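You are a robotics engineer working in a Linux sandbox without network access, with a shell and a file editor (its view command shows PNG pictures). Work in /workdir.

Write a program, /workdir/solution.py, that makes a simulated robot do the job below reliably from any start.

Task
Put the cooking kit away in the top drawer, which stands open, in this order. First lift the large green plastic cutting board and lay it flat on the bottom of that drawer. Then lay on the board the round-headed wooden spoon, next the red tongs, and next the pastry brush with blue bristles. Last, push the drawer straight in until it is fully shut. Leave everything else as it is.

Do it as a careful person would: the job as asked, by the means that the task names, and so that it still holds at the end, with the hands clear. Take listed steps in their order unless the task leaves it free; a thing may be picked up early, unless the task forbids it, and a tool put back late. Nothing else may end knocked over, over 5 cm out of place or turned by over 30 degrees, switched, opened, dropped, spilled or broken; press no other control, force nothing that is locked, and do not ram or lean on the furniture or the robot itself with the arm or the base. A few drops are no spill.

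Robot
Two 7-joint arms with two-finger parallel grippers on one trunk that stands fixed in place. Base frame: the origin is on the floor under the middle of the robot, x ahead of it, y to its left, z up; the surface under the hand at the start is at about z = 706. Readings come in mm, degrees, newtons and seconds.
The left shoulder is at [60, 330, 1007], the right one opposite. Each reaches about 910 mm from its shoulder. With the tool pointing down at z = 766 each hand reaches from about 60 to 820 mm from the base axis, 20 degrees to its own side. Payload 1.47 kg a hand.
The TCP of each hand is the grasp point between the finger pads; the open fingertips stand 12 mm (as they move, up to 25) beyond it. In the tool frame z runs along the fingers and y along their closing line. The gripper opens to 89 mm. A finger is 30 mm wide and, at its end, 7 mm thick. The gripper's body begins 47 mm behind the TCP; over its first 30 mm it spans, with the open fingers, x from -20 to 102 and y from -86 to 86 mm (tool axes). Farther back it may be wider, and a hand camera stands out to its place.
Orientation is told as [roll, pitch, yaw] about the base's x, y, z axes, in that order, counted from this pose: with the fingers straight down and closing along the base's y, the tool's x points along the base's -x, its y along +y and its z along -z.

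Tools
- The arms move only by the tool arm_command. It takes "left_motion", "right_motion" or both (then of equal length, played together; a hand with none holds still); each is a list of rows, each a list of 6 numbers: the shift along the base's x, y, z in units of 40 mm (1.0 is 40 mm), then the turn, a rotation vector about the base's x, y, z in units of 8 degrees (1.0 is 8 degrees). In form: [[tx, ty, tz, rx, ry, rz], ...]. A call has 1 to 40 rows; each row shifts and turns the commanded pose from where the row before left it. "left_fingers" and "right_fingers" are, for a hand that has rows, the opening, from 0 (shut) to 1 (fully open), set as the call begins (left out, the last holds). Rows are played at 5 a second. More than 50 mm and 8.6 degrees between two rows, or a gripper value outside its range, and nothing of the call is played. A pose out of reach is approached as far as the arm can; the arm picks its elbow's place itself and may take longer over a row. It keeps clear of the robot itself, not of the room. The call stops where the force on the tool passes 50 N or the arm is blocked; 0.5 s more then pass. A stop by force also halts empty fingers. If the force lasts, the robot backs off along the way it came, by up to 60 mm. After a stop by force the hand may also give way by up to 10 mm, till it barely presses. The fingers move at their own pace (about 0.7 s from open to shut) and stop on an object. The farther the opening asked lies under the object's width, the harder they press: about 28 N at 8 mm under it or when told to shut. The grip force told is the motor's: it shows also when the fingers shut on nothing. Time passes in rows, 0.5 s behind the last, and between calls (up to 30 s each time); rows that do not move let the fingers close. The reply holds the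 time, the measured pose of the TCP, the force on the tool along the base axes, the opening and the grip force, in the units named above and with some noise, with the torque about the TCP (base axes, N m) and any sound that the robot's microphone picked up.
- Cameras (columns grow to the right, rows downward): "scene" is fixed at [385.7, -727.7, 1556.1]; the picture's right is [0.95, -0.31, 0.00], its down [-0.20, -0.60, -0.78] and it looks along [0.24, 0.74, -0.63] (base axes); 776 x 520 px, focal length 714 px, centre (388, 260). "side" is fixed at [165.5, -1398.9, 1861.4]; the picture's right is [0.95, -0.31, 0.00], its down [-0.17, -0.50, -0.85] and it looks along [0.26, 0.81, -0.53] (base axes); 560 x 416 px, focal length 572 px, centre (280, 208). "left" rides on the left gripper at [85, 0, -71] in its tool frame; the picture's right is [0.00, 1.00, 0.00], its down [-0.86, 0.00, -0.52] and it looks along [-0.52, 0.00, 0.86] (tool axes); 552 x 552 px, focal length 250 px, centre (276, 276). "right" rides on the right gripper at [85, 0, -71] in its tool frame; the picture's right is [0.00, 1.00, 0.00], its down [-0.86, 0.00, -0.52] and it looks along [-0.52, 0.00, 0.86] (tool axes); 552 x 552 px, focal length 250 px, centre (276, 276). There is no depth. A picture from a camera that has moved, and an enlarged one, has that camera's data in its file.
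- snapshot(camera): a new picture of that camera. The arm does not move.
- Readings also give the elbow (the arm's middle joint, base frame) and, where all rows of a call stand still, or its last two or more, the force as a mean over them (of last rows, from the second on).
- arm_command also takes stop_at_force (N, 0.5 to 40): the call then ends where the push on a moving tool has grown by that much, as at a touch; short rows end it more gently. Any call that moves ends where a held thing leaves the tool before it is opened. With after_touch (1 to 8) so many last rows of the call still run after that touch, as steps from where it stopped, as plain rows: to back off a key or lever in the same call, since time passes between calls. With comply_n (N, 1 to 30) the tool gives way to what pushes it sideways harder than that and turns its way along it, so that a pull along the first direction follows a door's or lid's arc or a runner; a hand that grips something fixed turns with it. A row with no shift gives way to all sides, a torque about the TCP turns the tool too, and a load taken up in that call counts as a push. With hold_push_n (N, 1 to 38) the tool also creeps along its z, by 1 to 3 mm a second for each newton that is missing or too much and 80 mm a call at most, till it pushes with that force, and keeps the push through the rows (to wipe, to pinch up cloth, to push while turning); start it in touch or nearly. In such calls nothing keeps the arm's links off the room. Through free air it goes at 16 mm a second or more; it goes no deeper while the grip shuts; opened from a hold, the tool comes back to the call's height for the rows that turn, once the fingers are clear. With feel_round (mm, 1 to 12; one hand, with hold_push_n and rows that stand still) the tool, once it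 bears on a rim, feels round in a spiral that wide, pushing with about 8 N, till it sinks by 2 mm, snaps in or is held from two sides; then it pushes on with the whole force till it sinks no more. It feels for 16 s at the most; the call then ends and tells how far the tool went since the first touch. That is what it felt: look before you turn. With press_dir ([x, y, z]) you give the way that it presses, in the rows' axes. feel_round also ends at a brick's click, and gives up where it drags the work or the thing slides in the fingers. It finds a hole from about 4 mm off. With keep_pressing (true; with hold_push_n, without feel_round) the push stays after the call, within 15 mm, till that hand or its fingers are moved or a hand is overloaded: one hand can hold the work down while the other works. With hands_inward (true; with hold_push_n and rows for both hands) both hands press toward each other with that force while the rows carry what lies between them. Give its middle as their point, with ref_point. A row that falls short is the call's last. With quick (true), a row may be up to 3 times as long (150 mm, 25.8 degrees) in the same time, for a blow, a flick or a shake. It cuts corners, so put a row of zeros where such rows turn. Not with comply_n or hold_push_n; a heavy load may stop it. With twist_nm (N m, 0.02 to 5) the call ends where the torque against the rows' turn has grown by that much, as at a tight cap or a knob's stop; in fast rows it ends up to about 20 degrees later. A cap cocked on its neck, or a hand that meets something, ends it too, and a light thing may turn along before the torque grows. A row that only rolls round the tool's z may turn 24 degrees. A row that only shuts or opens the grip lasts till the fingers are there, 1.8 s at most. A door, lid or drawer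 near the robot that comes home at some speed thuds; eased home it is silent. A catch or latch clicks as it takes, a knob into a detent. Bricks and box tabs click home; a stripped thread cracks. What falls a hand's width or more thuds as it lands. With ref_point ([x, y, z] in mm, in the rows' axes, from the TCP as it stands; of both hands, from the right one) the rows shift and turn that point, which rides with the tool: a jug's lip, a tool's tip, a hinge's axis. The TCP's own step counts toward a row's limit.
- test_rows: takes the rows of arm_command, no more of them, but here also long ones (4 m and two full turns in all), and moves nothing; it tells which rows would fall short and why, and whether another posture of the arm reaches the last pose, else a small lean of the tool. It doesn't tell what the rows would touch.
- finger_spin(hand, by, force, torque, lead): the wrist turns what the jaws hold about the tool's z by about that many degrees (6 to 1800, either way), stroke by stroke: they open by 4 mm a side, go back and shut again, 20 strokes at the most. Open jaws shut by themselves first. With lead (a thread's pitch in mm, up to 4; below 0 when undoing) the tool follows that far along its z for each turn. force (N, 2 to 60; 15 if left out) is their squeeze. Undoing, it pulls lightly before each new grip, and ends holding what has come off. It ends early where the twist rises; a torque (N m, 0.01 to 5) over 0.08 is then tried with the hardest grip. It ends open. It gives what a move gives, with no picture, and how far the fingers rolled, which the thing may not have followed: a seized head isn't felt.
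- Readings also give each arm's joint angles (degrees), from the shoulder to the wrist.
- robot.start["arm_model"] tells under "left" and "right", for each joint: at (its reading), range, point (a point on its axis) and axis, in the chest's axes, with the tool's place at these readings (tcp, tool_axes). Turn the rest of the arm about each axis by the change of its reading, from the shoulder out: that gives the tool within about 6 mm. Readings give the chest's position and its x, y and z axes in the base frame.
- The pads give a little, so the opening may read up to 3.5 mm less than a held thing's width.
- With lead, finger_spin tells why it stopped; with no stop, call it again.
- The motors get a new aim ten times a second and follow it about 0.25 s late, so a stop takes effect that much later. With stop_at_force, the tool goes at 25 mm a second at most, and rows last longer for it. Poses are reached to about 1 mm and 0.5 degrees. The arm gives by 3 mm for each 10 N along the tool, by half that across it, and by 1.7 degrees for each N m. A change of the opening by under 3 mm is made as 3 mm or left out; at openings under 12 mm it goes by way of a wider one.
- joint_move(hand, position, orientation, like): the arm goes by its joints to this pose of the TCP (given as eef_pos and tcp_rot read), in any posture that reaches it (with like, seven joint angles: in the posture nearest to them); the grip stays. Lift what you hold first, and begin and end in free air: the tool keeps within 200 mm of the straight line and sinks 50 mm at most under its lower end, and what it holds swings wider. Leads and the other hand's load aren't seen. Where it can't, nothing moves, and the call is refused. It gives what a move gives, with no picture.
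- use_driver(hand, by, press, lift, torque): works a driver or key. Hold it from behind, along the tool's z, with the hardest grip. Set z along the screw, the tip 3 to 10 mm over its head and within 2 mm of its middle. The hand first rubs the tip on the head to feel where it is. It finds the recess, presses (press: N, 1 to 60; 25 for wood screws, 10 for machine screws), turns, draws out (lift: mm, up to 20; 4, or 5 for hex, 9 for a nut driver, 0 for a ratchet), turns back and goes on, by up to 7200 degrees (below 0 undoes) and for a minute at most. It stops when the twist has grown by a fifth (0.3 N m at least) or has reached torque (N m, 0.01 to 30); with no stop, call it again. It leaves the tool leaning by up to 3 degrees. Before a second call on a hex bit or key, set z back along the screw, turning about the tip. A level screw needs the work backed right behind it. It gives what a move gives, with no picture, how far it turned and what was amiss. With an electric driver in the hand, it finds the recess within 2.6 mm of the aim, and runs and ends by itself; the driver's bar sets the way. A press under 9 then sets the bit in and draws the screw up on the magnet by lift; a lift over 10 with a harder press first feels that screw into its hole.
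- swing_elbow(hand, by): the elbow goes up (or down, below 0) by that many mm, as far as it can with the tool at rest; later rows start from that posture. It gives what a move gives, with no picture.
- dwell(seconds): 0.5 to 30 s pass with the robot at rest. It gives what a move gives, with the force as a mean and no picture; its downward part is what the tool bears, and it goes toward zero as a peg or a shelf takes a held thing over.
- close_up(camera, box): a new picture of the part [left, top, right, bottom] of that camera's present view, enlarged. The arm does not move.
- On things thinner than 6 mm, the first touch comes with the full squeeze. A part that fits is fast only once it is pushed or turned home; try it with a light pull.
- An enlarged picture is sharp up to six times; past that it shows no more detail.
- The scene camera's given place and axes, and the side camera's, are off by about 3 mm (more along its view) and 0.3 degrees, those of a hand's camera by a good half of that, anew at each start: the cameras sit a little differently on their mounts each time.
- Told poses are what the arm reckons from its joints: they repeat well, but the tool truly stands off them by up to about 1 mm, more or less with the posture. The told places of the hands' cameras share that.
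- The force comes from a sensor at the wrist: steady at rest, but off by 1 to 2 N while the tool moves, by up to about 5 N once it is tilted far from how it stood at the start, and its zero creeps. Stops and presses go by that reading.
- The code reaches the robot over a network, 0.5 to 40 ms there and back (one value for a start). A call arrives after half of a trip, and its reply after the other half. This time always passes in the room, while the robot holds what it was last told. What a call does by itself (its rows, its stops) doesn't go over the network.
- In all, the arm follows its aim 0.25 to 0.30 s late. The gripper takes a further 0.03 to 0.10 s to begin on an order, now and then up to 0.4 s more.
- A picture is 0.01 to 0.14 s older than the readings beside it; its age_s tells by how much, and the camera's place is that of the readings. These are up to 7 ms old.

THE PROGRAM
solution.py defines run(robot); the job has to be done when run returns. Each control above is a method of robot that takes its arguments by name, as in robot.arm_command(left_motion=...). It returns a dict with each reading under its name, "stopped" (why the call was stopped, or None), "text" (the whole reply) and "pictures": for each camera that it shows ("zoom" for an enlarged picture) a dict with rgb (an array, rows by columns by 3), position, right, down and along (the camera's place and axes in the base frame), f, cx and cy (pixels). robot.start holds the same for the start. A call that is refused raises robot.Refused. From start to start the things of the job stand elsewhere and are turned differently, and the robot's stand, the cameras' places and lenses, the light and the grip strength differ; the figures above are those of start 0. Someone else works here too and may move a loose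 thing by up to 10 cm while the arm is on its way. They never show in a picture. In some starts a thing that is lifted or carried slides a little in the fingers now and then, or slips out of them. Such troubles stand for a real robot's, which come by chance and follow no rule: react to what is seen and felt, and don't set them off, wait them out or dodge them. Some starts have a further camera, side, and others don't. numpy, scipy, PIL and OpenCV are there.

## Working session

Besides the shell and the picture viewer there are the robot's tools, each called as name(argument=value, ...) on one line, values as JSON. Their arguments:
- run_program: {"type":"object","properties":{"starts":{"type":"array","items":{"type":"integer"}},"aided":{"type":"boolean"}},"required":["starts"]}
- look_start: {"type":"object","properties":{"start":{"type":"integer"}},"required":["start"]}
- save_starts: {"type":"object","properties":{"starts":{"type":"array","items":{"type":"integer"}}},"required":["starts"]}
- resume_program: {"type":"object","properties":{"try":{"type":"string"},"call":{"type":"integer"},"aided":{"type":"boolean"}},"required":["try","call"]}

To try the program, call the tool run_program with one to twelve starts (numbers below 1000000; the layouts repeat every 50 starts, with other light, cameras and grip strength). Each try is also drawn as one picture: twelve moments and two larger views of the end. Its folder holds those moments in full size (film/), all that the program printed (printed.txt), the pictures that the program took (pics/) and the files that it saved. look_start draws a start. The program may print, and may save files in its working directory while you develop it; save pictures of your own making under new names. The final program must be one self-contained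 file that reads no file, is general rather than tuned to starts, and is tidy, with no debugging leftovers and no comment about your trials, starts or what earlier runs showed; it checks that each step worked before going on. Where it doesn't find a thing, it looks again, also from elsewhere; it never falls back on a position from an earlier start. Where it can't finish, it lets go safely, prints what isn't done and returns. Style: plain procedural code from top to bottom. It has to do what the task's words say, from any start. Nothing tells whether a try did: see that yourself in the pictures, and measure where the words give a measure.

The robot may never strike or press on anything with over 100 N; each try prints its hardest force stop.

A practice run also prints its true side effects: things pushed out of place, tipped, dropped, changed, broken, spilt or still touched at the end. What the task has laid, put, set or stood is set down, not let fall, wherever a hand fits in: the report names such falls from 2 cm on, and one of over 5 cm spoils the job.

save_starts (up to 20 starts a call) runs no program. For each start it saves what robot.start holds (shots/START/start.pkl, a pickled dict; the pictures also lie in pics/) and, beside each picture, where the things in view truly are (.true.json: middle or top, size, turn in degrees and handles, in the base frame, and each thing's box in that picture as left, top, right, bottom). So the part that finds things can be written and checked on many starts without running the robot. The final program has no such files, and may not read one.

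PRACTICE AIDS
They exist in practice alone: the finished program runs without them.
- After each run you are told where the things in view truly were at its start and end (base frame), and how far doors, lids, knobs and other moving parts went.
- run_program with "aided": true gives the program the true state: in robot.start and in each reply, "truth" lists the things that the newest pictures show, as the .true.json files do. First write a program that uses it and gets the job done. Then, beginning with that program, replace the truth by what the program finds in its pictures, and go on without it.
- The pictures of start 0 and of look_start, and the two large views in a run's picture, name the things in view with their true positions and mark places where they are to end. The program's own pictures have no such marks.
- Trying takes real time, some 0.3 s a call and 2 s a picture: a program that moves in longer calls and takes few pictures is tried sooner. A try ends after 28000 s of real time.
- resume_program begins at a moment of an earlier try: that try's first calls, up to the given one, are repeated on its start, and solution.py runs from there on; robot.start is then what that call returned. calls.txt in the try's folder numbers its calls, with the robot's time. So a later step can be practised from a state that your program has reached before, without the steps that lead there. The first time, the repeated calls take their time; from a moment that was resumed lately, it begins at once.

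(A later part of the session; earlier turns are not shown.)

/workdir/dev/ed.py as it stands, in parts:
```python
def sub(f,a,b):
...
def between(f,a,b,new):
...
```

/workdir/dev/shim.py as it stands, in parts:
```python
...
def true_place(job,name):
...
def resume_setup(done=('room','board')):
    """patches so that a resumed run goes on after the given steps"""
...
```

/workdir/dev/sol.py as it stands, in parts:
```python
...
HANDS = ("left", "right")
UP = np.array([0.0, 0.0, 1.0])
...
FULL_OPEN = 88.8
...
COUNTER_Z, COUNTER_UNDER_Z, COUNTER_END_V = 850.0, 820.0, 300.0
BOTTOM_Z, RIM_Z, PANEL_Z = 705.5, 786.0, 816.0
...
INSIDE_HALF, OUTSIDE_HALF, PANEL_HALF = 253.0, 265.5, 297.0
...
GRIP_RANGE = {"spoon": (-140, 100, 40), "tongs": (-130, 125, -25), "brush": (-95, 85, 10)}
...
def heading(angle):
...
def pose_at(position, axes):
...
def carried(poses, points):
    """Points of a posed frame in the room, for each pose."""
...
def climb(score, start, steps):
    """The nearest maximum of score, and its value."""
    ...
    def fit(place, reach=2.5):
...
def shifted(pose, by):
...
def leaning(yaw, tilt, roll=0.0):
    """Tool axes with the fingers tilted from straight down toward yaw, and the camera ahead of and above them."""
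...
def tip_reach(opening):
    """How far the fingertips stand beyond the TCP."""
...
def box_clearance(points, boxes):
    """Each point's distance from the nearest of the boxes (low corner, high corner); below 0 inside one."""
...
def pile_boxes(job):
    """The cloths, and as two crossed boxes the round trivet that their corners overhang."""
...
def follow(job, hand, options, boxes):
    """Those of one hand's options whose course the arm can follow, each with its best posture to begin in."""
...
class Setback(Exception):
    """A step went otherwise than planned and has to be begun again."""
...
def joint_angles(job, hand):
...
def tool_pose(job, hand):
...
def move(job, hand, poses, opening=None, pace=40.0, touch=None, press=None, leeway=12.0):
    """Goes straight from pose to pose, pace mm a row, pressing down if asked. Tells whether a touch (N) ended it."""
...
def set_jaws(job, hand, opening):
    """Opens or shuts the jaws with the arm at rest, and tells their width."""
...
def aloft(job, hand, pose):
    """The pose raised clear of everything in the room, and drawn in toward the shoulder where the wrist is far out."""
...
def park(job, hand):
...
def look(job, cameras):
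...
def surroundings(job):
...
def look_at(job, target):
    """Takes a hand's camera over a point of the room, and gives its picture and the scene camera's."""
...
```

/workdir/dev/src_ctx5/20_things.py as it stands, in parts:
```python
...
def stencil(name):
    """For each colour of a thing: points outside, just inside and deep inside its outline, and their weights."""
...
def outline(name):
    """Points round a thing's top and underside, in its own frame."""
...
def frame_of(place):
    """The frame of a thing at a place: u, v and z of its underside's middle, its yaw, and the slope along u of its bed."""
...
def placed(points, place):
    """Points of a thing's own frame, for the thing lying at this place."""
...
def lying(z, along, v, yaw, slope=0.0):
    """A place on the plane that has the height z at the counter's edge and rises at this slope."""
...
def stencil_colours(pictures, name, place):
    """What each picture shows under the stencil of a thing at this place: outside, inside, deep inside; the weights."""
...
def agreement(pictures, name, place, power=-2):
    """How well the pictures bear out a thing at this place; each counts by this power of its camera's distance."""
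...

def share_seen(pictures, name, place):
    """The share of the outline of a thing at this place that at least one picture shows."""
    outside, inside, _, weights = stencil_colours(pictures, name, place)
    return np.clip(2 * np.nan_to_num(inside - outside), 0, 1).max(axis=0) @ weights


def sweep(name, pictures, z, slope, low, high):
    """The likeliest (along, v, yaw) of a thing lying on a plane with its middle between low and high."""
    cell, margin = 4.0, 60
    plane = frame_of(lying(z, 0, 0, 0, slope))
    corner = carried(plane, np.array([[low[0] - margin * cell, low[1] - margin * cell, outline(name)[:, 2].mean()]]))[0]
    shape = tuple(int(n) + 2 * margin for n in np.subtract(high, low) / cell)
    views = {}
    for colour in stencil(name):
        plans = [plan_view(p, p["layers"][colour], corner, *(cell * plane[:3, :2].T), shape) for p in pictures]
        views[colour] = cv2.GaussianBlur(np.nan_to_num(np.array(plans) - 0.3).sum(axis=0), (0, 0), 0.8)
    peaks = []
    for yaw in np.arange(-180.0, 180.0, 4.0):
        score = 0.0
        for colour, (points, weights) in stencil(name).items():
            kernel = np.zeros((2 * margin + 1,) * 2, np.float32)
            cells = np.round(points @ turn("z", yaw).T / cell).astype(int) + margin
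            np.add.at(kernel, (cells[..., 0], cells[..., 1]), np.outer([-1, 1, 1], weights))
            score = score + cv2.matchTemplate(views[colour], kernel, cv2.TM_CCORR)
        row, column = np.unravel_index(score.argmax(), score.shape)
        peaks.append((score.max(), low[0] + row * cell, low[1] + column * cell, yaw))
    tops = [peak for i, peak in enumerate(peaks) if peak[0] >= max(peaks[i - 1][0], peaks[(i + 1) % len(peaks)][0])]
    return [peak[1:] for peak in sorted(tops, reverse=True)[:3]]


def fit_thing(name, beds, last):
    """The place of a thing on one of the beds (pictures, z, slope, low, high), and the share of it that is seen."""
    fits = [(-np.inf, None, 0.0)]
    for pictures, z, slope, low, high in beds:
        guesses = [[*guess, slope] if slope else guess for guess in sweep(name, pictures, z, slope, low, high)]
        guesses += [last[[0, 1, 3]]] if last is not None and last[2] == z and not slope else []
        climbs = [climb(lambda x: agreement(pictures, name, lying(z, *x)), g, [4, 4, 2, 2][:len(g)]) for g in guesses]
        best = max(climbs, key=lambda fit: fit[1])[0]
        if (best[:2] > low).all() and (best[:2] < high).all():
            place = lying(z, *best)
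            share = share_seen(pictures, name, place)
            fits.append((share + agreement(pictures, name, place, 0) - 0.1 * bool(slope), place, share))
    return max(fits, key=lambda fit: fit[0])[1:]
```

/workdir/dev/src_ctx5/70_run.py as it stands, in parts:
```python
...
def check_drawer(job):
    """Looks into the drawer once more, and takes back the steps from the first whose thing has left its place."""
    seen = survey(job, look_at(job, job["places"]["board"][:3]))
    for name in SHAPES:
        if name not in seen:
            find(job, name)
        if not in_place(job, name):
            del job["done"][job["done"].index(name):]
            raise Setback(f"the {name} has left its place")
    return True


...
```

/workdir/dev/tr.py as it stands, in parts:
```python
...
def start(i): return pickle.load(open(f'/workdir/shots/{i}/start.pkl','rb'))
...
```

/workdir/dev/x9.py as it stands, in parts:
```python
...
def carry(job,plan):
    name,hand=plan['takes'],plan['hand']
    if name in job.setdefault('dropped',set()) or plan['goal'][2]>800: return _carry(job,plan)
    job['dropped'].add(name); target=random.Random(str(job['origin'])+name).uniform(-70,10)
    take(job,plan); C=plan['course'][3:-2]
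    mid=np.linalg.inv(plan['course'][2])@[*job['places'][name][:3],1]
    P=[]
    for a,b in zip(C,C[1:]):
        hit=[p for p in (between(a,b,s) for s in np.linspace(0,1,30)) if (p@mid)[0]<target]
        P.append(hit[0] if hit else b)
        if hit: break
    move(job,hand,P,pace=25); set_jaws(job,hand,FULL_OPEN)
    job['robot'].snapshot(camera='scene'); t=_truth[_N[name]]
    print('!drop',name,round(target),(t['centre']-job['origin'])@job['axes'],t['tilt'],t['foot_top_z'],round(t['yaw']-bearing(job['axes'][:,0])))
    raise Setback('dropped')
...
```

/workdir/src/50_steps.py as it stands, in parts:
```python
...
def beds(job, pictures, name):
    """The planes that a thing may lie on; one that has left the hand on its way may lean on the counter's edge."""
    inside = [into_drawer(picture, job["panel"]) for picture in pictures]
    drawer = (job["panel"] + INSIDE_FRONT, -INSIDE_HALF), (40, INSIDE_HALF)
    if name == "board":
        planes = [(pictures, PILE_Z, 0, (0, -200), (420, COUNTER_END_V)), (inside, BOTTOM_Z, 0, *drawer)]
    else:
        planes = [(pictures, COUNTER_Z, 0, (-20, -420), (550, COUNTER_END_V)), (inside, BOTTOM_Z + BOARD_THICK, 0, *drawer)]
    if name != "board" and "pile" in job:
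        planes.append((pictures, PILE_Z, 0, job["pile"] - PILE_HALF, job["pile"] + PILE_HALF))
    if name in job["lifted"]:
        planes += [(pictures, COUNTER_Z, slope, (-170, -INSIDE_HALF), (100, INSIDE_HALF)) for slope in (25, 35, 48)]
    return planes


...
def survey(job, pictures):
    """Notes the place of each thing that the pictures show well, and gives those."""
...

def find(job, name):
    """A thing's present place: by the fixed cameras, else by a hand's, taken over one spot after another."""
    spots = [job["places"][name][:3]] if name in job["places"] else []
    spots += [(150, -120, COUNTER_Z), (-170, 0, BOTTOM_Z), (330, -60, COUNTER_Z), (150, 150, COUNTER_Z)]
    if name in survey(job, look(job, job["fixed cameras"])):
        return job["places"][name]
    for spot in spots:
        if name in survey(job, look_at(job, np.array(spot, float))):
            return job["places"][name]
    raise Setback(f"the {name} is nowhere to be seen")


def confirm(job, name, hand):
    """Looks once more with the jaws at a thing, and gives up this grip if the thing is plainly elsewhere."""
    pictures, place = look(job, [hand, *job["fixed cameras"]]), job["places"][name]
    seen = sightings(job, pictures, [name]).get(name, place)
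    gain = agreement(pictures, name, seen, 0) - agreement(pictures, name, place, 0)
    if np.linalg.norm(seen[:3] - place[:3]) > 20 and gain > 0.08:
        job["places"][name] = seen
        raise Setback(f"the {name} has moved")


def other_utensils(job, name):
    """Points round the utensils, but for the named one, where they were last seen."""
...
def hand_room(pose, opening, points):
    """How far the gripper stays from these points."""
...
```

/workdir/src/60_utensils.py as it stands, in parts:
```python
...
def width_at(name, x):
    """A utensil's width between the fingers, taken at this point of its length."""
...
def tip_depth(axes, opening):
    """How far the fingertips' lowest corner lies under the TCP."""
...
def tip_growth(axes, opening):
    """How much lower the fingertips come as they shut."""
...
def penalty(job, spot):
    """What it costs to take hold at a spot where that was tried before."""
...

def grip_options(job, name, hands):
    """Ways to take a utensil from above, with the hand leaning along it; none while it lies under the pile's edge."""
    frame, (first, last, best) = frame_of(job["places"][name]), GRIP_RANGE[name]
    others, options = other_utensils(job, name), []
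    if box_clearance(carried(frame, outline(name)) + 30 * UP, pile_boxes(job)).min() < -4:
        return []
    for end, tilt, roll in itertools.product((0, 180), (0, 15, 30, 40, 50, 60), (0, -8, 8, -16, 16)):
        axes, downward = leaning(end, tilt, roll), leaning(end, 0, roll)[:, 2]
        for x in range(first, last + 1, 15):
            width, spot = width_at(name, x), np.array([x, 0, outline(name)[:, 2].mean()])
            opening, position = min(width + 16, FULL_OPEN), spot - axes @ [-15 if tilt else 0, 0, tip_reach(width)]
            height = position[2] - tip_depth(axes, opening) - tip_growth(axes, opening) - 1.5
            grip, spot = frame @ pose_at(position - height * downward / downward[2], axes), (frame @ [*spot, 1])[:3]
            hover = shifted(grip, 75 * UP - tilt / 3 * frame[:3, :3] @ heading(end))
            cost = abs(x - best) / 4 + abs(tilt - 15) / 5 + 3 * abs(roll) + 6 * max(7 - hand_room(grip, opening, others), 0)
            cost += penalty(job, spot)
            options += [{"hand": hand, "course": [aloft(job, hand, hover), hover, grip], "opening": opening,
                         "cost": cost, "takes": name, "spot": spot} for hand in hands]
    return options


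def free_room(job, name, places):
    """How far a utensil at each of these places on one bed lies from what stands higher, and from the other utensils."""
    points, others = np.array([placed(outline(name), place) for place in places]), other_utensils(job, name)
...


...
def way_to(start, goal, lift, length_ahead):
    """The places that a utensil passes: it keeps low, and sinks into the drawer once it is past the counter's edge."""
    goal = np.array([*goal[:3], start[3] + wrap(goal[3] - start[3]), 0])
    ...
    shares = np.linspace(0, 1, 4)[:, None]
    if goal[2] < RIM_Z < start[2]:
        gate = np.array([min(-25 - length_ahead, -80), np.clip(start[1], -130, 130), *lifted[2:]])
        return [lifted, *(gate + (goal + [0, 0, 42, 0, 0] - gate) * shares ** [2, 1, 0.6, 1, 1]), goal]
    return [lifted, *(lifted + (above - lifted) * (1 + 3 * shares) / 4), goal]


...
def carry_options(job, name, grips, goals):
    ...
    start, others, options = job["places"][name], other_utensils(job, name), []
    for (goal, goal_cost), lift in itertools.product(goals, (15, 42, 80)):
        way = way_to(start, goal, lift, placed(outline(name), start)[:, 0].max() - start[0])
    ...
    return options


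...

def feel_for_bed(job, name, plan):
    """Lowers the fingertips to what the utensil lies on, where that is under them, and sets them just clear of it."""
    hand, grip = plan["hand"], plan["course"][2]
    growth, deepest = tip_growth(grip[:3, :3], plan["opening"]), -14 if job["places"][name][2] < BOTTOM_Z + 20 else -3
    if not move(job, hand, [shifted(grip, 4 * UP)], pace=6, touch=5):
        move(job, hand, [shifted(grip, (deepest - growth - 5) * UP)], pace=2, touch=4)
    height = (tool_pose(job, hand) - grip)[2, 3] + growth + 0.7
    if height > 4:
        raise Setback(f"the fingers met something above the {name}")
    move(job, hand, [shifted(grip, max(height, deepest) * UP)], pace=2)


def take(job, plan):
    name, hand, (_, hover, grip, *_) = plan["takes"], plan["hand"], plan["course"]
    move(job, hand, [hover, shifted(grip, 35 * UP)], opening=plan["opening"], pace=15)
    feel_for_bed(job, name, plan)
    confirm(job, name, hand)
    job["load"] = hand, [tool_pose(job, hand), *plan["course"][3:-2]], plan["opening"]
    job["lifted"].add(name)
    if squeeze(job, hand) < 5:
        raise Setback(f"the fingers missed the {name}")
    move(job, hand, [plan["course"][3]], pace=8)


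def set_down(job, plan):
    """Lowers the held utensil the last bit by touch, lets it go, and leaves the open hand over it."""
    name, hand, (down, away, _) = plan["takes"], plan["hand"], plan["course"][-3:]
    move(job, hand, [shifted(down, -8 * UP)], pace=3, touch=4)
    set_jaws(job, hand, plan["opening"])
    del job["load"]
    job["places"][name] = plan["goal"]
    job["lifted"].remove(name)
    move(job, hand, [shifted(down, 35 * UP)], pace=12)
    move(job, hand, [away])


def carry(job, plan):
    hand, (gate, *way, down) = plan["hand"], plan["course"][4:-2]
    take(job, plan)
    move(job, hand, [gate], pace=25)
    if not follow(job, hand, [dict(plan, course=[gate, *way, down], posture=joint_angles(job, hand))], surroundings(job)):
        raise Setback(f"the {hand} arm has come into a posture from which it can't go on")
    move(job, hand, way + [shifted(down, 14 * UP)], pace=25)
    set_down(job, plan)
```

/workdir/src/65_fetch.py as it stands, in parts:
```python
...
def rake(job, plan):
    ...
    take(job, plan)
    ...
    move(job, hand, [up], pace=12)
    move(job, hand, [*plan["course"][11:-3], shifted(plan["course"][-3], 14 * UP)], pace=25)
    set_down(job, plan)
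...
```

```bash
cd /workdir; for d in 041_start9 041_start21; do echo == $d; sed -n '/!drop brush/,$p' runs/$d/log.txt | grep -v "see board\|see spoon\|see tongs" | cut -c1-160| sed -E 's/ q \[[^]]*\]?//; s/like \[[^]]*\]?//; s/ +/ /g' | head -52; done
```

```text
== 041_start9
!drop brush -21 [ -18.8 -175.6 814. ] 68 [716.0, 911.0] 0
Setback: dropped.
 [155] 286s arm r [ -40.8 -175.4 893.8] t15 y1 F [-0.1 -0. 0.2] w 0.0 23.0 
 [156] 287s arm r [ -40.8 -175.4 893.8] t15 y1 F [0. 0. 0.2] w 36.1 0.0 
 [157] 289s arm r [ -40.6 -175.5 953.9] t15 y1 F [ 0. -0.2 0. ] w 36.1 0.0 
 [158] 290s arm r [ -75.7 -182.2 1059.6] t15 y1 F [-0. 0.5 0.1] w 36.1 0.0 
 see brush [ -27.2 -189.9 817.7 17. 49.9] 0.72 err [ -8.4 -14.3] 17.0 true [ -18.8 -175.6 814. ] tilt 68 z [716.0, 911.0] @160
 plan carry brush 2.5 ('left', 'brush', 2, 64, '[-230. -1.2 716.5 89.9]', 5)
 [161] 297s joi r [-337.5 -340.8 1236.9] t35 y10 F [-0.2 0.2 0.1] w 36.1 0.1 
 [162] 299s arm r [-337.4 -340.5 1236.9] t35 y10 F [-0.2 0.1 0.2] w 88.9 0.0 
 [163] 303s joi l [-107.6 -74.7 1060.1] t64 y5 F [0.2 0.3 0.4] w 88.9 0.1 
 [164] 304s arm l [ -41.6 -185.7 920.8] t64 y5 F [-0.5 0.2 -0.1] w 88.9 0.1 
 see brush [ -26.5 -177.6 820.3 1.1 48.2] 0.51 err [-7.7 -2. ] 1.1 true [ -18.8 -175.6 814. ] tilt 68 z [716.0, 911.0] @166
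Setback: there is no sign of the brush at the last place.
 [167] 310s arm l [ -41.7 -185.6 980.6] t65 y5 F [ 0. -0.1 -0.2] w 88.9 0.0 
 [168] 312s arm l [-107.7 -73.5 1059.2] t65 y5 F [0. 0. 0.1] w 88.9 0.2 
 see brush [ -14. -175. 812.5 -1.8 69.5] 0.81 err [4.8 0.5] -1.8 true [ -18.8 -175.6 814. ] tilt 68 z [716.0, 911.0] @170
 plan carry brush 1.1 ('left', 'brush', -8, 55, '[-230. -0.5 716.5 89.7]', 25)
 [171] 322s joi l [-115.3 -66.4 1059.8] t54 y1 F [ 0. -0.2 0.1] w 88.9 0.1 
 [172] 323s arm l [ -44.2 -174.9 890.3] t55 y1 F [0.3 0.3 0.6] w 88.9 0.1 
 see brush [ -17.3 -177.5 819.3 -0.1 60.6] 0.88 err [ 1.5 -1.9] -0.1 true [ -18.8 -175.6 814. ] tilt 68 z [716.0, 911.0] @174
 plan carry brush 0.9 ('left', 'brush', -15, 61, '[-229.7 0.2 716.5 89.4]', 30)
 [175] 331s arm l [ -50.7 -176.4 850.1] t61 y-0 F [0.5 0.2 0.2] w 35.7 0.1 
 [176] 332s arm l [ -49.7 -178.1 818.6] t61 y-0 F [ 0.3 -0.1 -0.2] w 35.7 0.0 
 [177] 334s arm l [ -50.9 -177.8 806.6] t60 y0 F [0.3 0.2 0.2] w 35.7 0.0 
 [178] 336s arm l [ -50. -176.9 812.3] t61 y0 F [ 0.1 -0.3 -0.1] w 35.7 0.0 
 see brush [ -24. -177.4 823. 1.4 48.3] 0.66 err [-5.2 -1.8] 1.4 true [ -18.8 -175.6 814. ] tilt 68 z [716.0, 911.0] @181
 [182] 340s arm l [ -50.8 -177.4 813.3] t61 y0 F [-2.1 -0.7 2.5] w 0.0 22.0 
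Setback: the fingers missed the brush.
 [183] 341s arm l [ -50.7 -177.3 813.3] t61 y0 F [-2.2 -0.5 2.5] w 0.0 21.7 
 [184] 343s arm l [ -49.8 -177.3 812.3] t61 y0 F [0.3 0.4 0.8] w 36.1 0.0 
 [185] 345s arm l [ -50.1 -177.2 874.6] t61 y0 F [ 0. -0.3 -0.1] w 36.1 0.1 
 [186] 346s arm l [-117.4 -66.2 1058.3] t61 y0 F [ 0.6 0.1 -0.3] w 36.1 0.0 
 see brush [-82.1 100.3 716.5 88.1 0. ] 0.44 err [-51.7 273.9] 86.1 true [ -20.8 -171.6 815. ] tilt 74 z [713.0, 917.0] @188
 [189] 352s joi l [-338.3 440. 1236.9] t35 y-9 F [ 0.2 -0.2 0. ] w 36.1 0.1 
 [190] 354s arm l [-338.2 439.7 1237.2] t35 y-10 F [-0.2 -0.1 0.3] w 88.5 0.1 
 [191] 357s joi r [ -48.4 -183.9 1060.8] t30 y10 F [0.2 0.1 0.3] w 88.9 0.2 
 see brush [-82.1 100. 716.5 88.2 0. ] 0.45 err [-51.7 273.6] 86.2 true [ -20.8 -171.6 815. ] tilt 74 z [713.0, 917.0] @193
 [194] 362s joi r [ 119.1 -127.3 1061.5] t30 y11 F [-0.7 -0. 0.3] w 88.9 0.0 
 see brush [-143.2 -80.4 796.6 -79.4 20.4] 0.45 err [-119.1 95.5] -81.4 true [ -20.8 -171.6 815. ] tilt 74 z [713.0, 917.0] @196
 [197] 369s joi r [-193.6 -15.7 1061. ] t30 y33 F [-0.5 -0.1 0.4] w 88.9 0.0 
 see brush [ -28.4 -159.1 820.9 -15.8 45.6] 0.68 err [-7.2 12.7] -17.8 true [ -20.8 -171.6 815. ] tilt 74 z [713.0, 917.0] @199
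 plan carry brush 1.2 ('left', 'brush', 3, 60, '[-229.3 2.1 716.5 90.1]', 4)
 [200] 376s joi r [-337.4 -339.8 1237.4] t35 y10 F [-0.6 0.3 -0.1] w 88.9 0.0 
 [201] 379s joi l [-113.5 -55.5 1059.8] t60 y-5 F [ 0.5 0.1 -0.1] w 88.5 0.1 
 [202] 381s arm l [ -41. -161.8 925.2] t60 y-5 F [-0.1 0.1 0.1] w 88.5 0.1 
 see brush [ -29.9 -144.6 828.4 -32.2 35.9] 0.35 err [-8.1 27.3] -34.2 true [ -20.8 -171.6 815. ] tilt 74 z [713.0, 917.0] @204
Setback: there is no sign of the brush at the last place.
 [205] 387s arm l [ -40.9 -161.4 985.5] t60 y-5 F [0.4 0.1 0.4] w 88.5 0.0 
 [206] 388s arm l [-114. -54.2 1060.4] t60 y-5 F [ 0.1 -0.3 0.4] w 88.5 0.1 
 see brush [-82.1 100.2 716.5 88.2 0. ] 0.45 err [-51.7 273.8] 86.2 true [ -20.8 -171.6 815. ] tilt 74 z [713.0, 917.0] @208
 [209] 395s joi l [-337.6 439.4 1237. ] t35 y-10 F [ 0.5 -0.3 0.3] w 88.5 0.0 
== 041_start21
!drop brush 6 [ -22.9 -204. 809. ] 95 [705.0, 912.0] -158
Setback: dropped.
 [155] 282s arm r [ -16.7 -233. 894.4] t15 y6 F [-0.1 -0.4 -0.4] w 0.0 20.9 
 [156] 284s arm r [ -16.7 -233. 894.4] t15 y6 F [-0.3 -0.5 -0.4] w 52.0 0.1 
 [157] 286s arm r [ -16.9 -233.1 955. ] t15 y6 F [-0.1 -0.5 -0.5] w 52.4 0.1 
 [158] 287s arm r [ -65.4 -238.4 1058.9] t15 y6 F [-0.1 -0.2 -0.4] w 52.0 0.0 
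 see brush [ -78.8 -106.2 733.8 -89.3 55.9] 0.58 err [ 25.1 -114.2] 76.7 true [ -26.9 -211. 801. ] tilt 115 z [705.0, 897.0] @160
 plan carry brush 2.3 ('left', 'brush', 55, 50, '[-231.4 0.5 716.5 -90.3]', 49)
 [161] 295s joi r [-339.4 -341.2 1236.6] t35 y10 F [-0.6 -0.4 0.1] w 52.0 0.1 
 [162] 298s arm r [-338.9 -341.1 1237.4] t35 y10 F [-0.6 -0.1 -0.3] w 88.8 0.2 
 [163] 300s joi l [-160.4 -81.5 1059.6] t50 y-21 F [-0.1 0.4 -0.1] w 88.8 0.0 
 [164] 303s arm l [-102.9 -163.3 831.6] t50 y-21 F [-0.4 0.4 -0.1] w 88.8 0.0 
 see brush [ -23.5 -207.1 823. -174.2 48.9] 0.72 err [-4.2 -3. ] -8.2 true [ -26.9 -211. 801. ] tilt 115 z [705.0, 897.0] @166
 plan carry brush 0.6 ('left', 'brush', 11, 64, '[-229.8 -1.1 716.5 90.8]', 33)
 [167] 312s arm l [ -48.7 -208.4 912.2] t63 y2 F [-0.5 0.5 -0.1] w 88.8 0.0 
 see brush [ -18.1 -205.7 850. 182. 0. ] 0.42 err [-9.8 -3. ] -11.9 true [ -26.9 -211. 801. ] tilt 115 z [705.0, 897.0] @169
Setback: there is no sign of the brush at the last place.
 [170] 317s arm l [ -49.4 -208.8 972. ] t63 y2 F [-0.3 0.4 0. ] w 88.8 0.2 
 [171] 319s arm l [-112.9 -95.1 1059.8] t64 y2 F [-0.2 0. -0.1] w 88.8 0.0 
 see brush [-79.1 47.9 730. 90.5 56.6] 0.49 err [ -11.8 -263.8] -103.5 true [ -26.9 -211. 801. ] tilt 115 z [705.0, 897.0] @173
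 [174] 326s joi l [-338. 439.1 1237.6] t35 y-10 F [-0.1 0.3 0.2] w 88.8 0.0 
 [175] 329s joi r [ 118.4 -126.8 1060. ] t30 y12 F [ 0.2 -0.5 -0.4] w 88.8 0.1 
 see brush [ -16.9 -210.2 812.3 -172.4 65.8] 0.57 err [-9.9 1.6] -6.4 true [ -26.9 -211. 801. ] tilt 115 z [705.0, 897.0] @177
 plan carry brush 1.7 ('left', 'brush', 4, 51, '[-231.3 -0.4 716.5 -90.2]', 28)
 [178] 337s joi r [-339.6 -340.6 1237. ] t35 y10 F [-0.5 -0.4 -0.3] w 88.8 0.1 
 [179] 340s joi l [-112.8 -99.8 1060.5] t51 y-3 F [-0.3 0.1 -0.1] w 88.8 0.1 
 [180] 343s arm l [ -43.3 -210.5 902.3] t51 y-3 F [-0.3 0.3 0.1] w 88.8 0.2 
 see brush [ -32.8 -210.7 809.6 -171.8 50.9] 0.58 err [ 5.7 -1.8] -5.7 true [ -26.9 -211. 801. ] tilt 115 z [705.0, 897.0] @182
 plan carry brush 0.9 ('left', 'brush', 21, 52, '[ 70. 180. 850. -136.8]', 59)
 [183] 349s arm l [ -71.5 -210.1 882.8] t53 y-10 F [-0.4 0.3 -0.1] w 88.8 0.0 
 see brush [ -21.3 -209.6 795.7 -174. 68.6] 0.98 err [-5.8 -0. ] -7.9 true [ -26.9 -211. 801. ] tilt 115 z [705.0, 897.0] @185
 plan carry brush 0.7 ('left', 'brush', 9, 54, '[-225.7 -3.3 716.5 -88.4]', 26)
 [186] 356s arm l [ -55. -212.3 823.3] t54 y-2 F [-0.3 0.5 0.1] w 39.1 0.1 
 [187] 358s arm l [ -55.7 -211.2 794.1] t54 y-2 F [-0.2 0.4 0.2] w 39.1 0.0 
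 [188] 360s arm l [ -55.4 -212.6 786.3] t54 y-2 F [-0.2 0.2 0.9] w 39.1 0.3 stopped in row 7 (left hand): the force on the 
 [189] 361s arm l [ -55.8 -210.9 787.5] t53 y-2 F [-0. -0.6 1.4] w 39.1 0.4 
 see brush [-79.3 42.5 730.7 90.6 56.4] 0.5 err [ -23.2 -255.8] -106.3 true [ -26.9 -209. 801. ] tilt 115 z [705.0, 897.0] @192
 [193] 365s arm l [ -55.7 -210.6 789. ] t54 y-2 F [-1.2 1.5 3.3] w 24.4 27.6 
 [194] 366s arm l [ -55.3 -211.4 802.5] t53 y-2 F [-0.4 0.4 -0.3] w 9.2 27.6 
 [195] 368s arm l [-113.4 -131.9 808.4] t54 y-3 F [ 0.4 -1.6 2.7] w 9.2 28.2 
 [196] 374s arm l [-219.4 -26. 784.8] t16 y-83 F [-1.9 9.5 47.1] w 9.2 28.0 
Setback: the left hand fell short of its aim.
 [197] 375s arm l [-218. -27.3 784.1] t16 y-82 F [ 1.2 5.6 43.5] w 9.2 28.1 
 [198] 384s arm l [-127.5 -112.1 772.9] t44 y-2 F [-0.3 0.6 0.2] w 0.0 20.2 stopped in row 40 (left hand): the held thing l
 [199] 385s arm l [-127.4 -112.1 773. ] t44 y-2 F [-0.3 0.5 0.1] w 38.9 0.0 
Setback: stopped in row 40 (left hand): the held thing left the tool; the commanded pose is now the measured one.
 [200] 387s arm l [-127.7 -111.9 875. ] t44 y-2 F [-0.4 0.3 0.1] w 38.9 0.0 
 [201] 389s arm l [-179.2 -30.4 1060.4] t44 y-2 F [-0.4 0.2 0. ] w 38.9 0.1 
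 see brush [ -88. -103.7 716.5 -152.5 0. ] 0.9 err [ 0.4 -4.7] 5.6 true [ -85.8 -107.9 733. ] tilt 174 z [716.0, 750.0] @203
 plan carry brush 1.5 ('left', 'brush', 40, 30, '[-227.7 10.5 716.5 -90.1]', 21)
 [204] 399s joi l [-202.9 -17.6 1059.6] t30 y28 F [-0.5 0. -0.1] w 38.9 0.1 
 [205] 402s arm l [-131.4 -126.6 823.5] t30 y28 F [-0.6 -0.1 0.1] w 88.8 0.0 
```

View /workdir/runs/041_start9/film.png

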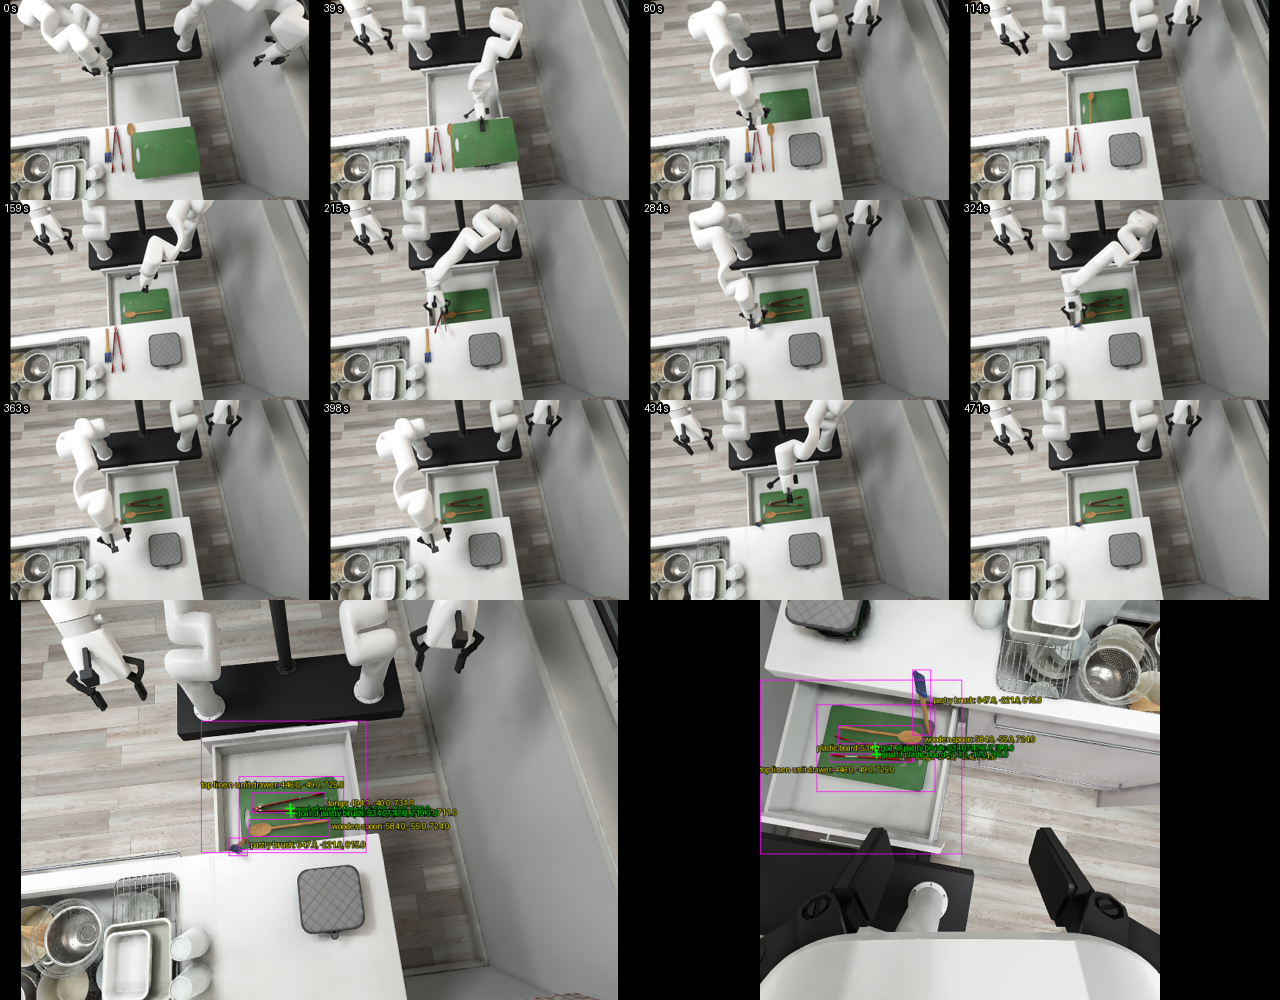

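```bash
cd /workdir/dev; cat /tmp/a.txt /tmp/b.txt; echo; python3 - <<'E'
from ed import *
f='20_things.py'
between(f,'def share_seen','def sweep','''def share_seen(pictures, name, place):
    """The share of the outline of a thing at this place that some picture shows; little if one colour is missing."""
    outside, inside, _, weights = stencil_colours(pictures, name, place)
    shown = np.clip(2 * np.nan_to_num(inside - outside), 0, 1).max(axis=0)
    first = len(next(iter(stencil(name).values()))[1])
    return min(shown @ weights, 3 * shown[:first].mean(), 3 * shown[first % len(shown):].mean())


def unpropped(name, place):
    """By how much a leaning thing misses having its foot down in the drawer and its head up at the counter's edge."""
    if not place[4]:
        return 0.0
    heights = placed(outline(name), place)[:, 2]
    return max(abs(heights.min() - BOTTOM_Z - 14) - 12, 0) + max(COUNTER_UNDER_Z - heights.max(), 0)


''')
between(f,'def fit_thing',None,'''def fit_on_bed(name, last, pictures, z, slope, low, high):
    """The likeliest place of a thing on one bed, or None where it comes to lie outside the bed's bounds."""
    def score(numbers):
        place = lying(z, *numbers)
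        return agreement(pictures, name, place) - unpropped(name, place) / 250

    guesses = [[*guess, slope] for guess in sweep(name, pictures, z, slope, low, high)]
    if last is not None and abs(last[4] - slope) < 8 and (slope or last[2] == z):
        guesses.append([last[0] / heading(last[4])[0], last[1], last[3], last[4]])
    free = 4 if slope else 3
    best = max((climb(score, guess[:free], [4, 4, 2, 2][:free]) for guess in guesses), key=lambda fit: fit[1])[0]
    place = lying(z, *best)
    within = unpropped(name, place) < 25 if slope else (best[:2] > low).all() and (best[:2] < high).all()
    return place if within else None


def fit_thing(name, beds, last):
    """The place of a thing on one of the beds (pictures, z, slope, low, high), and the share of it that is seen."""
    fits = [(-np.inf, None, 0.0)]
    for pictures, *bed in beds:
        place = fit_on_bed(name, last, pictures, *bed)
        if place is not None:
            share = share_seen(pictures, name, place)
            fits.append((share + agreement(pictures, name, place, 0) - 0.1 * bool(place[4]), place, share))
    return max(fits, key=lambda fit: fit[0])[1:]
''')
f='50_steps.py'
sub(f,'''    if name in job["lifted"]:
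        planes += [(pictures, COUNTER_Z, slope, (-170, -INSIDE_HALF), (100, INSIDE_HALF)) for slope in (25, 35, 48)]
''','''    for slope in (29, 37, 48, 61, 75) if name in job["lifted"] else ():
        middle = outline(name)[:, 0].max() - (COUNTER_Z - BOTTOM_Z) / heading(slope)[1]
        planes.append((pictures, COUNTER_Z, slope, (middle - 50, -PANEL_HALF), (middle + 40, PANEL_HALF)))
''')
between(f,'def find(job','def confirm','''def find(job, name):
    """A thing's present place: by the fixed cameras, else with both hands' too, else from over one spot after another."""
    spots = [job["places"][name][:3]] if name in job["places"] else []
    spots += [(150, -120, COUNTER_Z), (-170, 0, BOTTOM_Z), (330, -60, COUNTER_Z), (150, 150, COUNTER_Z)]
    if name not in job["lifted"] and name in survey(job, look(job, job["fixed cameras"])):
        return job["places"][name]
    for hand in HANDS:
        park(job, hand)
    if name in survey(job, look(job, [*HANDS, *job["fixed cameras"]])):
        return job["places"][name]
    for spot in spots:
        if name in survey(job, look_at(job, np.array(spot, float))):
            return job["places"][name]
    raise Setback(f"the {name} can't be found")


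''')
f='60_utensils.py'
between(f,'def grip_options','def free_room','''def grip_options(job, name, hands):
    """Ways to take a utensil from above, with the hand leaning along it; none while it lies under the pile's edge."""
    frame, (first, last, best) = frame_of(job["places"][name]), GRIP_RANGE[name]
    others, options = other_utensils(job, name), []
    if box_clearance(carried(frame, outline(name)) + 30 * UP, pile_boxes(job)).min() < -4:
        return []
    play, clearance = (30, -12) if job["places"][name][4] else (16, 1.5)
    for end, tilt, roll in itertools.product((0, 180), (0, 15, 30, 40, 50, 60), (0, -8, 8, -16, 16)):
        axes, downward = leaning(end, tilt, roll), leaning(end, 0, roll)[:, 2]
        for x in range(first, last + 1, 15):
            width, spot = width_at(name, x), np.array([x, 0, outline(name)[:, 2].mean()])
            opening, position = min(width + play, FULL_OPEN), spot - axes @ [-15 if tilt else 0, 0, tip_reach(width)]
            height = position[2] - tip_depth(axes, opening) - tip_growth(axes, opening) - clearance
            grip, spot = frame @ pose_at(position - height * downward / downward[2], axes), (frame @ [*spot, 1])[:3]
            hover = shifted(grip, frame[:3, :3] @ (75 * UP - tilt / 3 * heading(end)))
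            cost = abs(x - best) / 4 + abs(tilt - 15) / 5 + 3 * abs(roll) + 6 * max(7 - hand_room(grip, opening, others), 0)
            cost += penalty(job, spot)
            options += [{"hand": hand, "course": [aloft(job, hand, hover), hover, grip], "opening": opening,
                         "cost": cost, "takes": name, "spot": spot} for hand in hands]
    return options


''')
sub(f,'''        gate = np.array([min(-25 - length_ahead, -80), np.clip(start[1], -130, 130), *lifted[2:]])
''','''        u = min(-25 - length_ahead, -80)
        inward = (np.clip(start[1], -170, 170) - start[1]) * (start[0] - u) / max(start[0], 50)
        gate = np.array([u, np.clip(start[1] + inward, -130, 130), *lifted[2:]])
''')
sub(f,'''it keeps low, and sinks into the drawer once it is past the counter's edge.''','''it keeps low, leaves the counter over the drawer, and then sinks into that.''')
sub(f,"    if goal[2] < RIM_Z < start[2]:","    if goal[2] < RIM_Z < start[2] and not start[4]:")
sub(f,"itertools.product(goals, (15, 42, 80)):","itertools.product(goals, (60, 90) if start[4] else (15, 42, 80)):")
between(f,'def feel_for_bed','    confirm(job, name, hand)','''def feel_for_bed(job, name, plan):
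    """Lowers the fingertips to what the utensil lies on, where that is under them, and sets them just clear of it."""
    hand, grip = plan["hand"], plan["course"][2]
    growth, deepest = tip_growth(grip[:3, :3], plan["opening"]), -14 if job["places"][name][2] < RIM_Z else -3
    move(job, hand, [plan["course"][1], shifted(grip, 35 * UP)], opening=plan["opening"], pace=15)
    if not move(job, hand, [shifted(grip, 4 * UP)], pace=6, touch=5):
        move(job, hand, [shifted(grip, (deepest - growth - 5) * UP)], pace=2, touch=4)
    height = (tool_pose(job, hand) - grip)[2, 3] + growth + 0.7
    if height > 4:
        raise Setback(f"the fingers met something above the {name}")
    move(job, hand, [shifted(grip, max(height, deepest) * UP)], pace=2)


def take(job, plan):
    """Grips a utensil and lifts it. One that leans on the counter's edge has no bed to feel for."""
    name, hand, (_, hover, grip, *_) = plan["takes"], plan["hand"], plan["course"]
    if job["places"][name][4]:
        move(job, hand, [hover], opening=plan["opening"], pace=5)
        move(job, hand, [grip], pace=6, touch=5)
    else:
        feel_for_bed(job, name, plan)
''')
between(f,'def set_down',None,'''def set_down(job, plan):
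    """Lowers the held utensil by touch, lets it go, and leaves the open hand over it."""
    name, hand, (down, away, _) = plan["takes"], plan["hand"], plan["course"][-3:]
    if not move(job, hand, [shifted(down, 14 * UP)], pace=6, touch=15):
        move(job, hand, [shifted(down, -8 * UP)], pace=3, touch=4)
    height = (tool_pose(job, hand) - down)[2, 3]
    set_jaws(job, hand, plan["opening"])
    del job["load"]
    job["places"][name] = plan["goal"]
    if height > 16:
        raise Setback(f"the {name} met something before coming to lie flat")
    job["lifted"].remove(name)
    move(job, hand, [shifted(down, 35 * UP)], pace=12)
    move(job, hand, [away])


def carry(job, plan):
    hand, (gate, *way, down) = plan["hand"], plan["course"][4:-2]
    take(job, plan)
    move(job, hand, [gate], pace=25)
    if not follow(job, hand, [dict(plan, course=[gate, *way, down], posture=joint_angles(job, hand))], surroundings(job)):
        raise Setback(f"the {hand} arm has come into a posture from which it can't go on")
    move(job, hand, way, pace=25)
    set_down(job, plan)
''')
sub('65_fetch.py','''    move(job, hand, [*plan["course"][11:-3], shifted(plan["course"][-3], 14 * UP)], pace=25)''','''    move(job, hand, plan["course"][11:-3], pace=25)''')
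sub('70_run.py','raise Setback(f"the {name} has left its place")','raise Setback(f"the {name} can no longer be seen in place")')
E
cd ..; sed -i 's/uniform(-70,10)/uniform(-45,12)/; s/+name).uniform/+name+"b").uniform/' dev/x9.py; ./mk dev/x9.py; grep -n "drop brush" -B2 runs/041_start9/log.txt runs/041_start21/log.txt | cut -c1-80; cat > dev/x10.py <<'E'
def hook(job):
    job['lifted'].add('brush'); survey(job,look(job,['scene','left']))
    for n in ('spoon','tongs'): job['places'][n]=true_place(job,n)
STEPS={k:STEPS[k] for k in ("room","board","spoon","tongs","brush")}
ATTEMPTS=5
resume_setup(done=('room','board','spoon','tongs'))
E
./mk dev/x10.py
```

```text
0 l 23; 2 l 23; 4 l 86; 6 l 23; 8 r 23; 10 l 29; 12 l 23; 14 l 23; 16 l 23; 18 l 23; 20 r 23; 22 r 23; 24 l 23; 26 l 23; 28 l 23; 30 r 23; 32 r 23; 34 l 29; 36 l 28; 38 r 23; 1 r 23; 3 l 23; 5 l 23; 7 l 23; 9 l 23; 11 r 23; 13 l 23; 15 l 23; 17 l 23; 19 l 23; 21 r 23; 23 r 23; 25 l 28; 27 r 23; 29 l 23; 31 r 23; 33 r 23; 35 r 23; 37 r 23; 39 l 23; 
1565 solution.py
runs/041_start9/log.txt-184-  [152] 282s arm r [ -40.4 -175.2  894.3] t15 y1 F [
runs/041_start9/log.txt-185-  [153] 284s arm r [ -40.8 -175.4  893.9] t15 y1 F [
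runs/041_start9/log.txt:186:!drop brush -21 [ -18.8 -175.6  814. ] 68 [716.0, 91
--
runs/041_start21/log.txt-184-  [152] 278s arm r [ -17.1 -233.7  894.5] t15 y6 F 
runs/041_start21/log.txt-185-  [153] 280s arm r [ -16.7 -232.9  894.6] t15 y6 F 
runs/041_start21/log.txt:186:!drop brush 6 [ -22.9 -204.   809. ] 95 [705.0, 912
1552 solution.py
```

resume_program(try="041_start9", call=158, aided=true)

```text
start 9: the program ran to its end; ended at 354 s after 33 calls; force stops 0; side effects: none; picture: runs/042_start9/film.png
truly, at the start (base frame, mm): plastic board middle [870.0, 60.0, 917.0], turned -90.0 degrees; top linen unit drawer inside top [513.0, -49.0, 706.0], turned -90.0 degrees; wooden spoon middle [818.0, -146.0, 858.0], turned 179.0 degrees; tongs middle [825.0, -226.0, 865.0], turned 0.0 degrees; pastry brush middle [790.0, -300.0, 857.0], turned 0.0 degrees; top linen unit drawer middle [445.0, -49.0, 725.0], slid to 450.0 (shut 0.0, open 495.0)
truly, at the end (base frame, mm): plastic board middle [534.0, -47.0, 711.0], turned -90.0 degrees; top linen unit drawer inside top [513.0, -49.0, 706.0], turned -90.0 degrees; wooden spoon middle [583.0, -55.0, 724.0], turned -89.0 degrees; tongs middle [494.0, -41.0, 731.0], turned 90.0 degrees; pastry brush middle [430.0, -49.0, 722.0], turned 89.0 degrees; top linen unit drawer middle [446.0, -49.0, 725.0], slid to 449.9 (shut 0.0, open 495.0)
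truly, parts that move: top linen unit drawer slides from 0 (shut) to 495 (open) mm: 450 at the start, 449.9 to 450 on the way, 449.9 at the end; soap dispenser pump slides from 0 (shut) to 13 (open) mm: -0 at the start, -0 to -0 on the way, -0 at the end; second linen unit drawer slides from 0 (shut) to 495 (open) mm: 0 at the start, 0 to 0 on the way, 0 at the end; third linen unit drawer slides from 0 (shut) to 495 (open) mm: 0 at the start, 0 to 0 on the way, 0 at the end
```

resume_program(try="041_start21", call=158, aided=true)

```text
start 21: the program ran to its end; ended at 358 s after 33 calls; force stops 0; side effects: pastry brush tipped; picture: runs/043_start21/film.png
truly, at the start (base frame, mm): plastic board middle [870.0, 60.0, 917.0], turned -90.0 degrees; top linen unit drawer inside top [513.0, -49.0, 706.0], turned -90.0 degrees; wooden spoon middle [835.0, -97.0, 858.0], turned -169.0 degrees; tongs middle [790.0, -247.0, 865.0], turned -3.0 degrees; pastry brush middle [760.0, -352.0, 856.0], turned -175.0 degrees; top linen unit drawer middle [445.0, -49.0, 725.0], slid to 450.0 (shut 0.0, open 495.0)
truly, at the end (base frame, mm): plastic board middle [533.0, -50.0, 711.0], turned -90.0 degrees; top linen unit drawer inside top [513.0, -49.0, 706.0], turned -90.0 degrees; wooden spoon middle [586.0, -54.0, 724.0], turned 90.0 degrees; tongs middle [490.0, -40.0, 731.0], turned 90.0 degrees; pastry brush middle [438.0, -60.0, 721.0], turned 89.0 degrees; top linen unit drawer middle [445.0, -49.0, 725.0], slid to 450.0 (shut 0.0, open 495.0)
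truly, parts that move: top linen unit drawer slides from 0 (shut) to 495 (open) mm: 450 at the start, 450 to 450 on the way, 450 at the end; soap dispenser pump slides from 0 (shut) to 13 (open) mm: -0 at the start, -0 to -0 on the way, -0 at the end; second linen unit drawer slides from 0 (shut) to 495 (open) mm: 0 at the start, 0 to 0 on the way, 0 at the end; third linen unit drawer slides from 0 (shut) to 495 (open) mm: 0 at the start, 0 to 0 on the way, 0 at the end
```

```bash
cd /workdir; for d in $(ls -d runs/* | tail -2); do echo == $d; grep -v "see board\|see spoon\|see tongs" $d/log.txt | cut -c1-160| sed -E 's/ q \[[^]]*\]?//; s/like \[[^]]*\]?//; s/ +/ /g' | grep -v "w 88" | head -40; done
```

```text
== runs/042_start9
ROOM err [0. 0.] 0.0 -439.0
 see brush [-84.1 99.2 716.5 88.3 0. ] 0.0 err [-53.5 278.3] 86.3 true [ -21. -177. 814.] tilt 68 z [716.0, 911.0] @2
 see brush [ -14.7 -175.6 814.2 0.5 67.6] 0.81 err [6.3 1.1] -1.5 true [ -21. -177. 814.] tilt 68 z [716.0, 911.0] @4
Done: find the drawer.
 [7] 298s joi r [-340.2 -340.8 1236.5] t35 y10 F [-0.2 0.7 0.4] w 36.1 0.2 
 see brush [ -15.2 -177.3 812.2 0.7 68. ] 0.94 err [ 5.7 -0.5] -1.3 true [ -21. -177. 814.] tilt 68 z [716.0, 911.0] @11
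 plan carry brush 1.5 ('left', 'brush', -8, 53, '[-231.2 2.7 716.5 89.9]', 21)
 see brush [ -18.6 -177.3 814.7 0.8 62.2] 0.87 err [ 2.4 -0.3] -1.2 true [ -21. -177. 814.] tilt 68 z [716.0, 911.0] @15
 plan carry brush 0.6 ('left', 'brush', -8, 47, '[-240.5 2. 716.5 89.6]', 31)
 [16] 317s arm l [-102.2 -177.6 850.1] t47 y-1 F [0.3 0. 0.3] w 52.1 0.1 
 [17] 321s arm l [ -38.6 -178. 811.7] t47 y-0 F [0.1 0. 0.4] w 52.1 0.2 
 see brush [ -16.8 -178.2 817.1 0.5 62.9] 0.76 err [ 4.1 -1.4] -1.5 true [ -21. -177. 814.] tilt 68 z [716.0, 911.0] @19
 [20] 326s arm l [ -38.6 -177.5 811.5] t47 y0 F [-0.2 0.2 0.1] w 18.2 27.2 
 [21] 328s arm l [ -39. -178. 870.8] t47 y0 F [ 0.1 -0.2 -0.9] w 18.2 27.6 
 [22] 330s arm l [ -94.2 -137.2 876. ] t33 y-12 F [ 0.3 0. -0.4] w 18.2 27.6 
 [23] 334s arm l [-240.1 -11.7 891.7] t15 y-90 F [ 0.1 -0.2 -0.4] w 18.2 27.8 
 [24] 340s arm l [-240.1 -11.2 746.4] t15 y-90 F [-0.3 -0.4 0.2] w 18.2 28.2 
 [25] 341s arm l [-239.9 -11.4 745. ] t15 y-90 F [ 0.1 -0.2 0.8] w 18.2 27.8 stopped in row 3 (left hand): the force on the
 [26] 343s arm l [-239.9 -11.4 745. ] t15 y-90 F [ 0.1 -0.1 0.4] w 52.1 0.2 
 [27] 344s arm l [-240.7 -11.2 767.1] t15 y-90 F [-0.5 -0.3 0.3] w 52.1 0.1 
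 [28] 345s arm l [-241.3 -10.3 850.1] t15 y-90 F [-0.3 -0.4 -0.4] w 52.1 0.1 
 see brush [-238.9 2.2 716.5 89.2 0. ] 0.96 err [ 2.2 -1.1] 0.2 true [-240. 0. 722.] tilt 0 z [716.0, 728.0] @31
Done: lay the brush on the board.
== runs/043_start21
ROOM err [0. 0.] 0.0 -439.0
 see brush [ 11.2 -248.3 716.5 154.7 0. ] 0.34 err [-34.9 14.3] -13.3 true [ -20. -227. 805.] tilt 109 z [705.0, 905.0] @2
 see brush [ -16.2 -223.5 805.2 -184.7 70.1] 0.92 err [-2.9 -4.2] 7.3 true [ -20. -227. 805.] tilt 109 z [705.0, 905.0] @4
Done: find the drawer.
 [7] 298s joi r [-340.6 -341.3 1236.9] t35 y10 F [-0.4 0. -0.3] w 52.4 0.1 
 see brush [ -15.4 -227.2 796.5 175.9 74. ] 0.93 err [-4.6 -0.8] 7.9 true [ -20. -227. 805.] tilt 109 z [705.0, 905.0] @11
 plan carry brush 2.3 ('left', 'brush', -16, 89, '[-234.1 -2. 716.5 89.9]', 68)
 see brush [ -15.5 -227.8 793.8 176.7 74.6] 0.87 err [-4.6 -0.1] 8.7 true [ -20. -227. 805.] tilt 109 z [705.0, 905.0] @15
 plan carry brush 0.7 ('left', 'brush', -16, 89, '[-233. -0. 716.5 89.3]', 70)
 [16] 322s arm l [ -83.8 -231.3 897.4] t89 y-9 F [-0.4 0.4 0.1] w 48.4 0.1 
 [17] 325s arm l [ -9.1 -230.9 883.7] t89 y-8 F [-0.2 0.7 0.2] w 48.4 0.1 
 see brush [ -10.3 -228.9 808.2 177.4 76.2] 0.0 err [-9.9 -0.2] 9.4 true [ -20. -227. 805.] tilt 109 z [705.0, 905.0] @19
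 [20] 330s arm l [ -9.2 -230.9 883.2] t89 y-8 F [-0.3 0.8 0.1] w 17.6 27.6 
 [21] 332s arm l [ -9.9 -231.1 943.6] t89 y-9 F [-0.2 0.6 -0.4] w 17.6 27.9 
 [22] 334s arm l [ -40.3 -206.1 931.3] t67 y-15 F [-0.1 0.4 -0.7] w 17.6 28.0 
 [23] 338s arm l [-231.8 -88.7 872.2] t17 y-117 F [ 0.2 0.5 -0.3] w 17.6 28.1 
 [24] 344s arm l [-231.3 -88.9 747.7] t17 y-117 F [-0.1 0.4 -0.4] w 17.6 27.9 
 [25] 345s arm l [-231.4 -88.8 746.5] t17 y-117 F [-0.2 0.5 0.8] w 17.6 28.4 stopped in row 3 (left hand): the force on th
 [26] 347s arm l [-231.5 -88.8 746.6] t17 y-117 F [-0.3 0.4 0.7] w 48.4 0.1 
 [27] 348s arm l [-232.1 -87.5 769.6] t17 y-117 F [ 0.1 0.3 -0.1] w 48.4 0.1 
 [28] 349s arm l [-232.7 -88.4 850.3] t17 y-117 F [-0.1 0.5 -0.2] w 48.4 0.0 
 see brush [-234.8 -6.3 716.5 89. 0. ] 0.87 err [4.7 2.9] 0.0 true [-232. -11. 721.] tilt 179 z [714.0, 728.0] @31
Done: lay the brush on the board.
```

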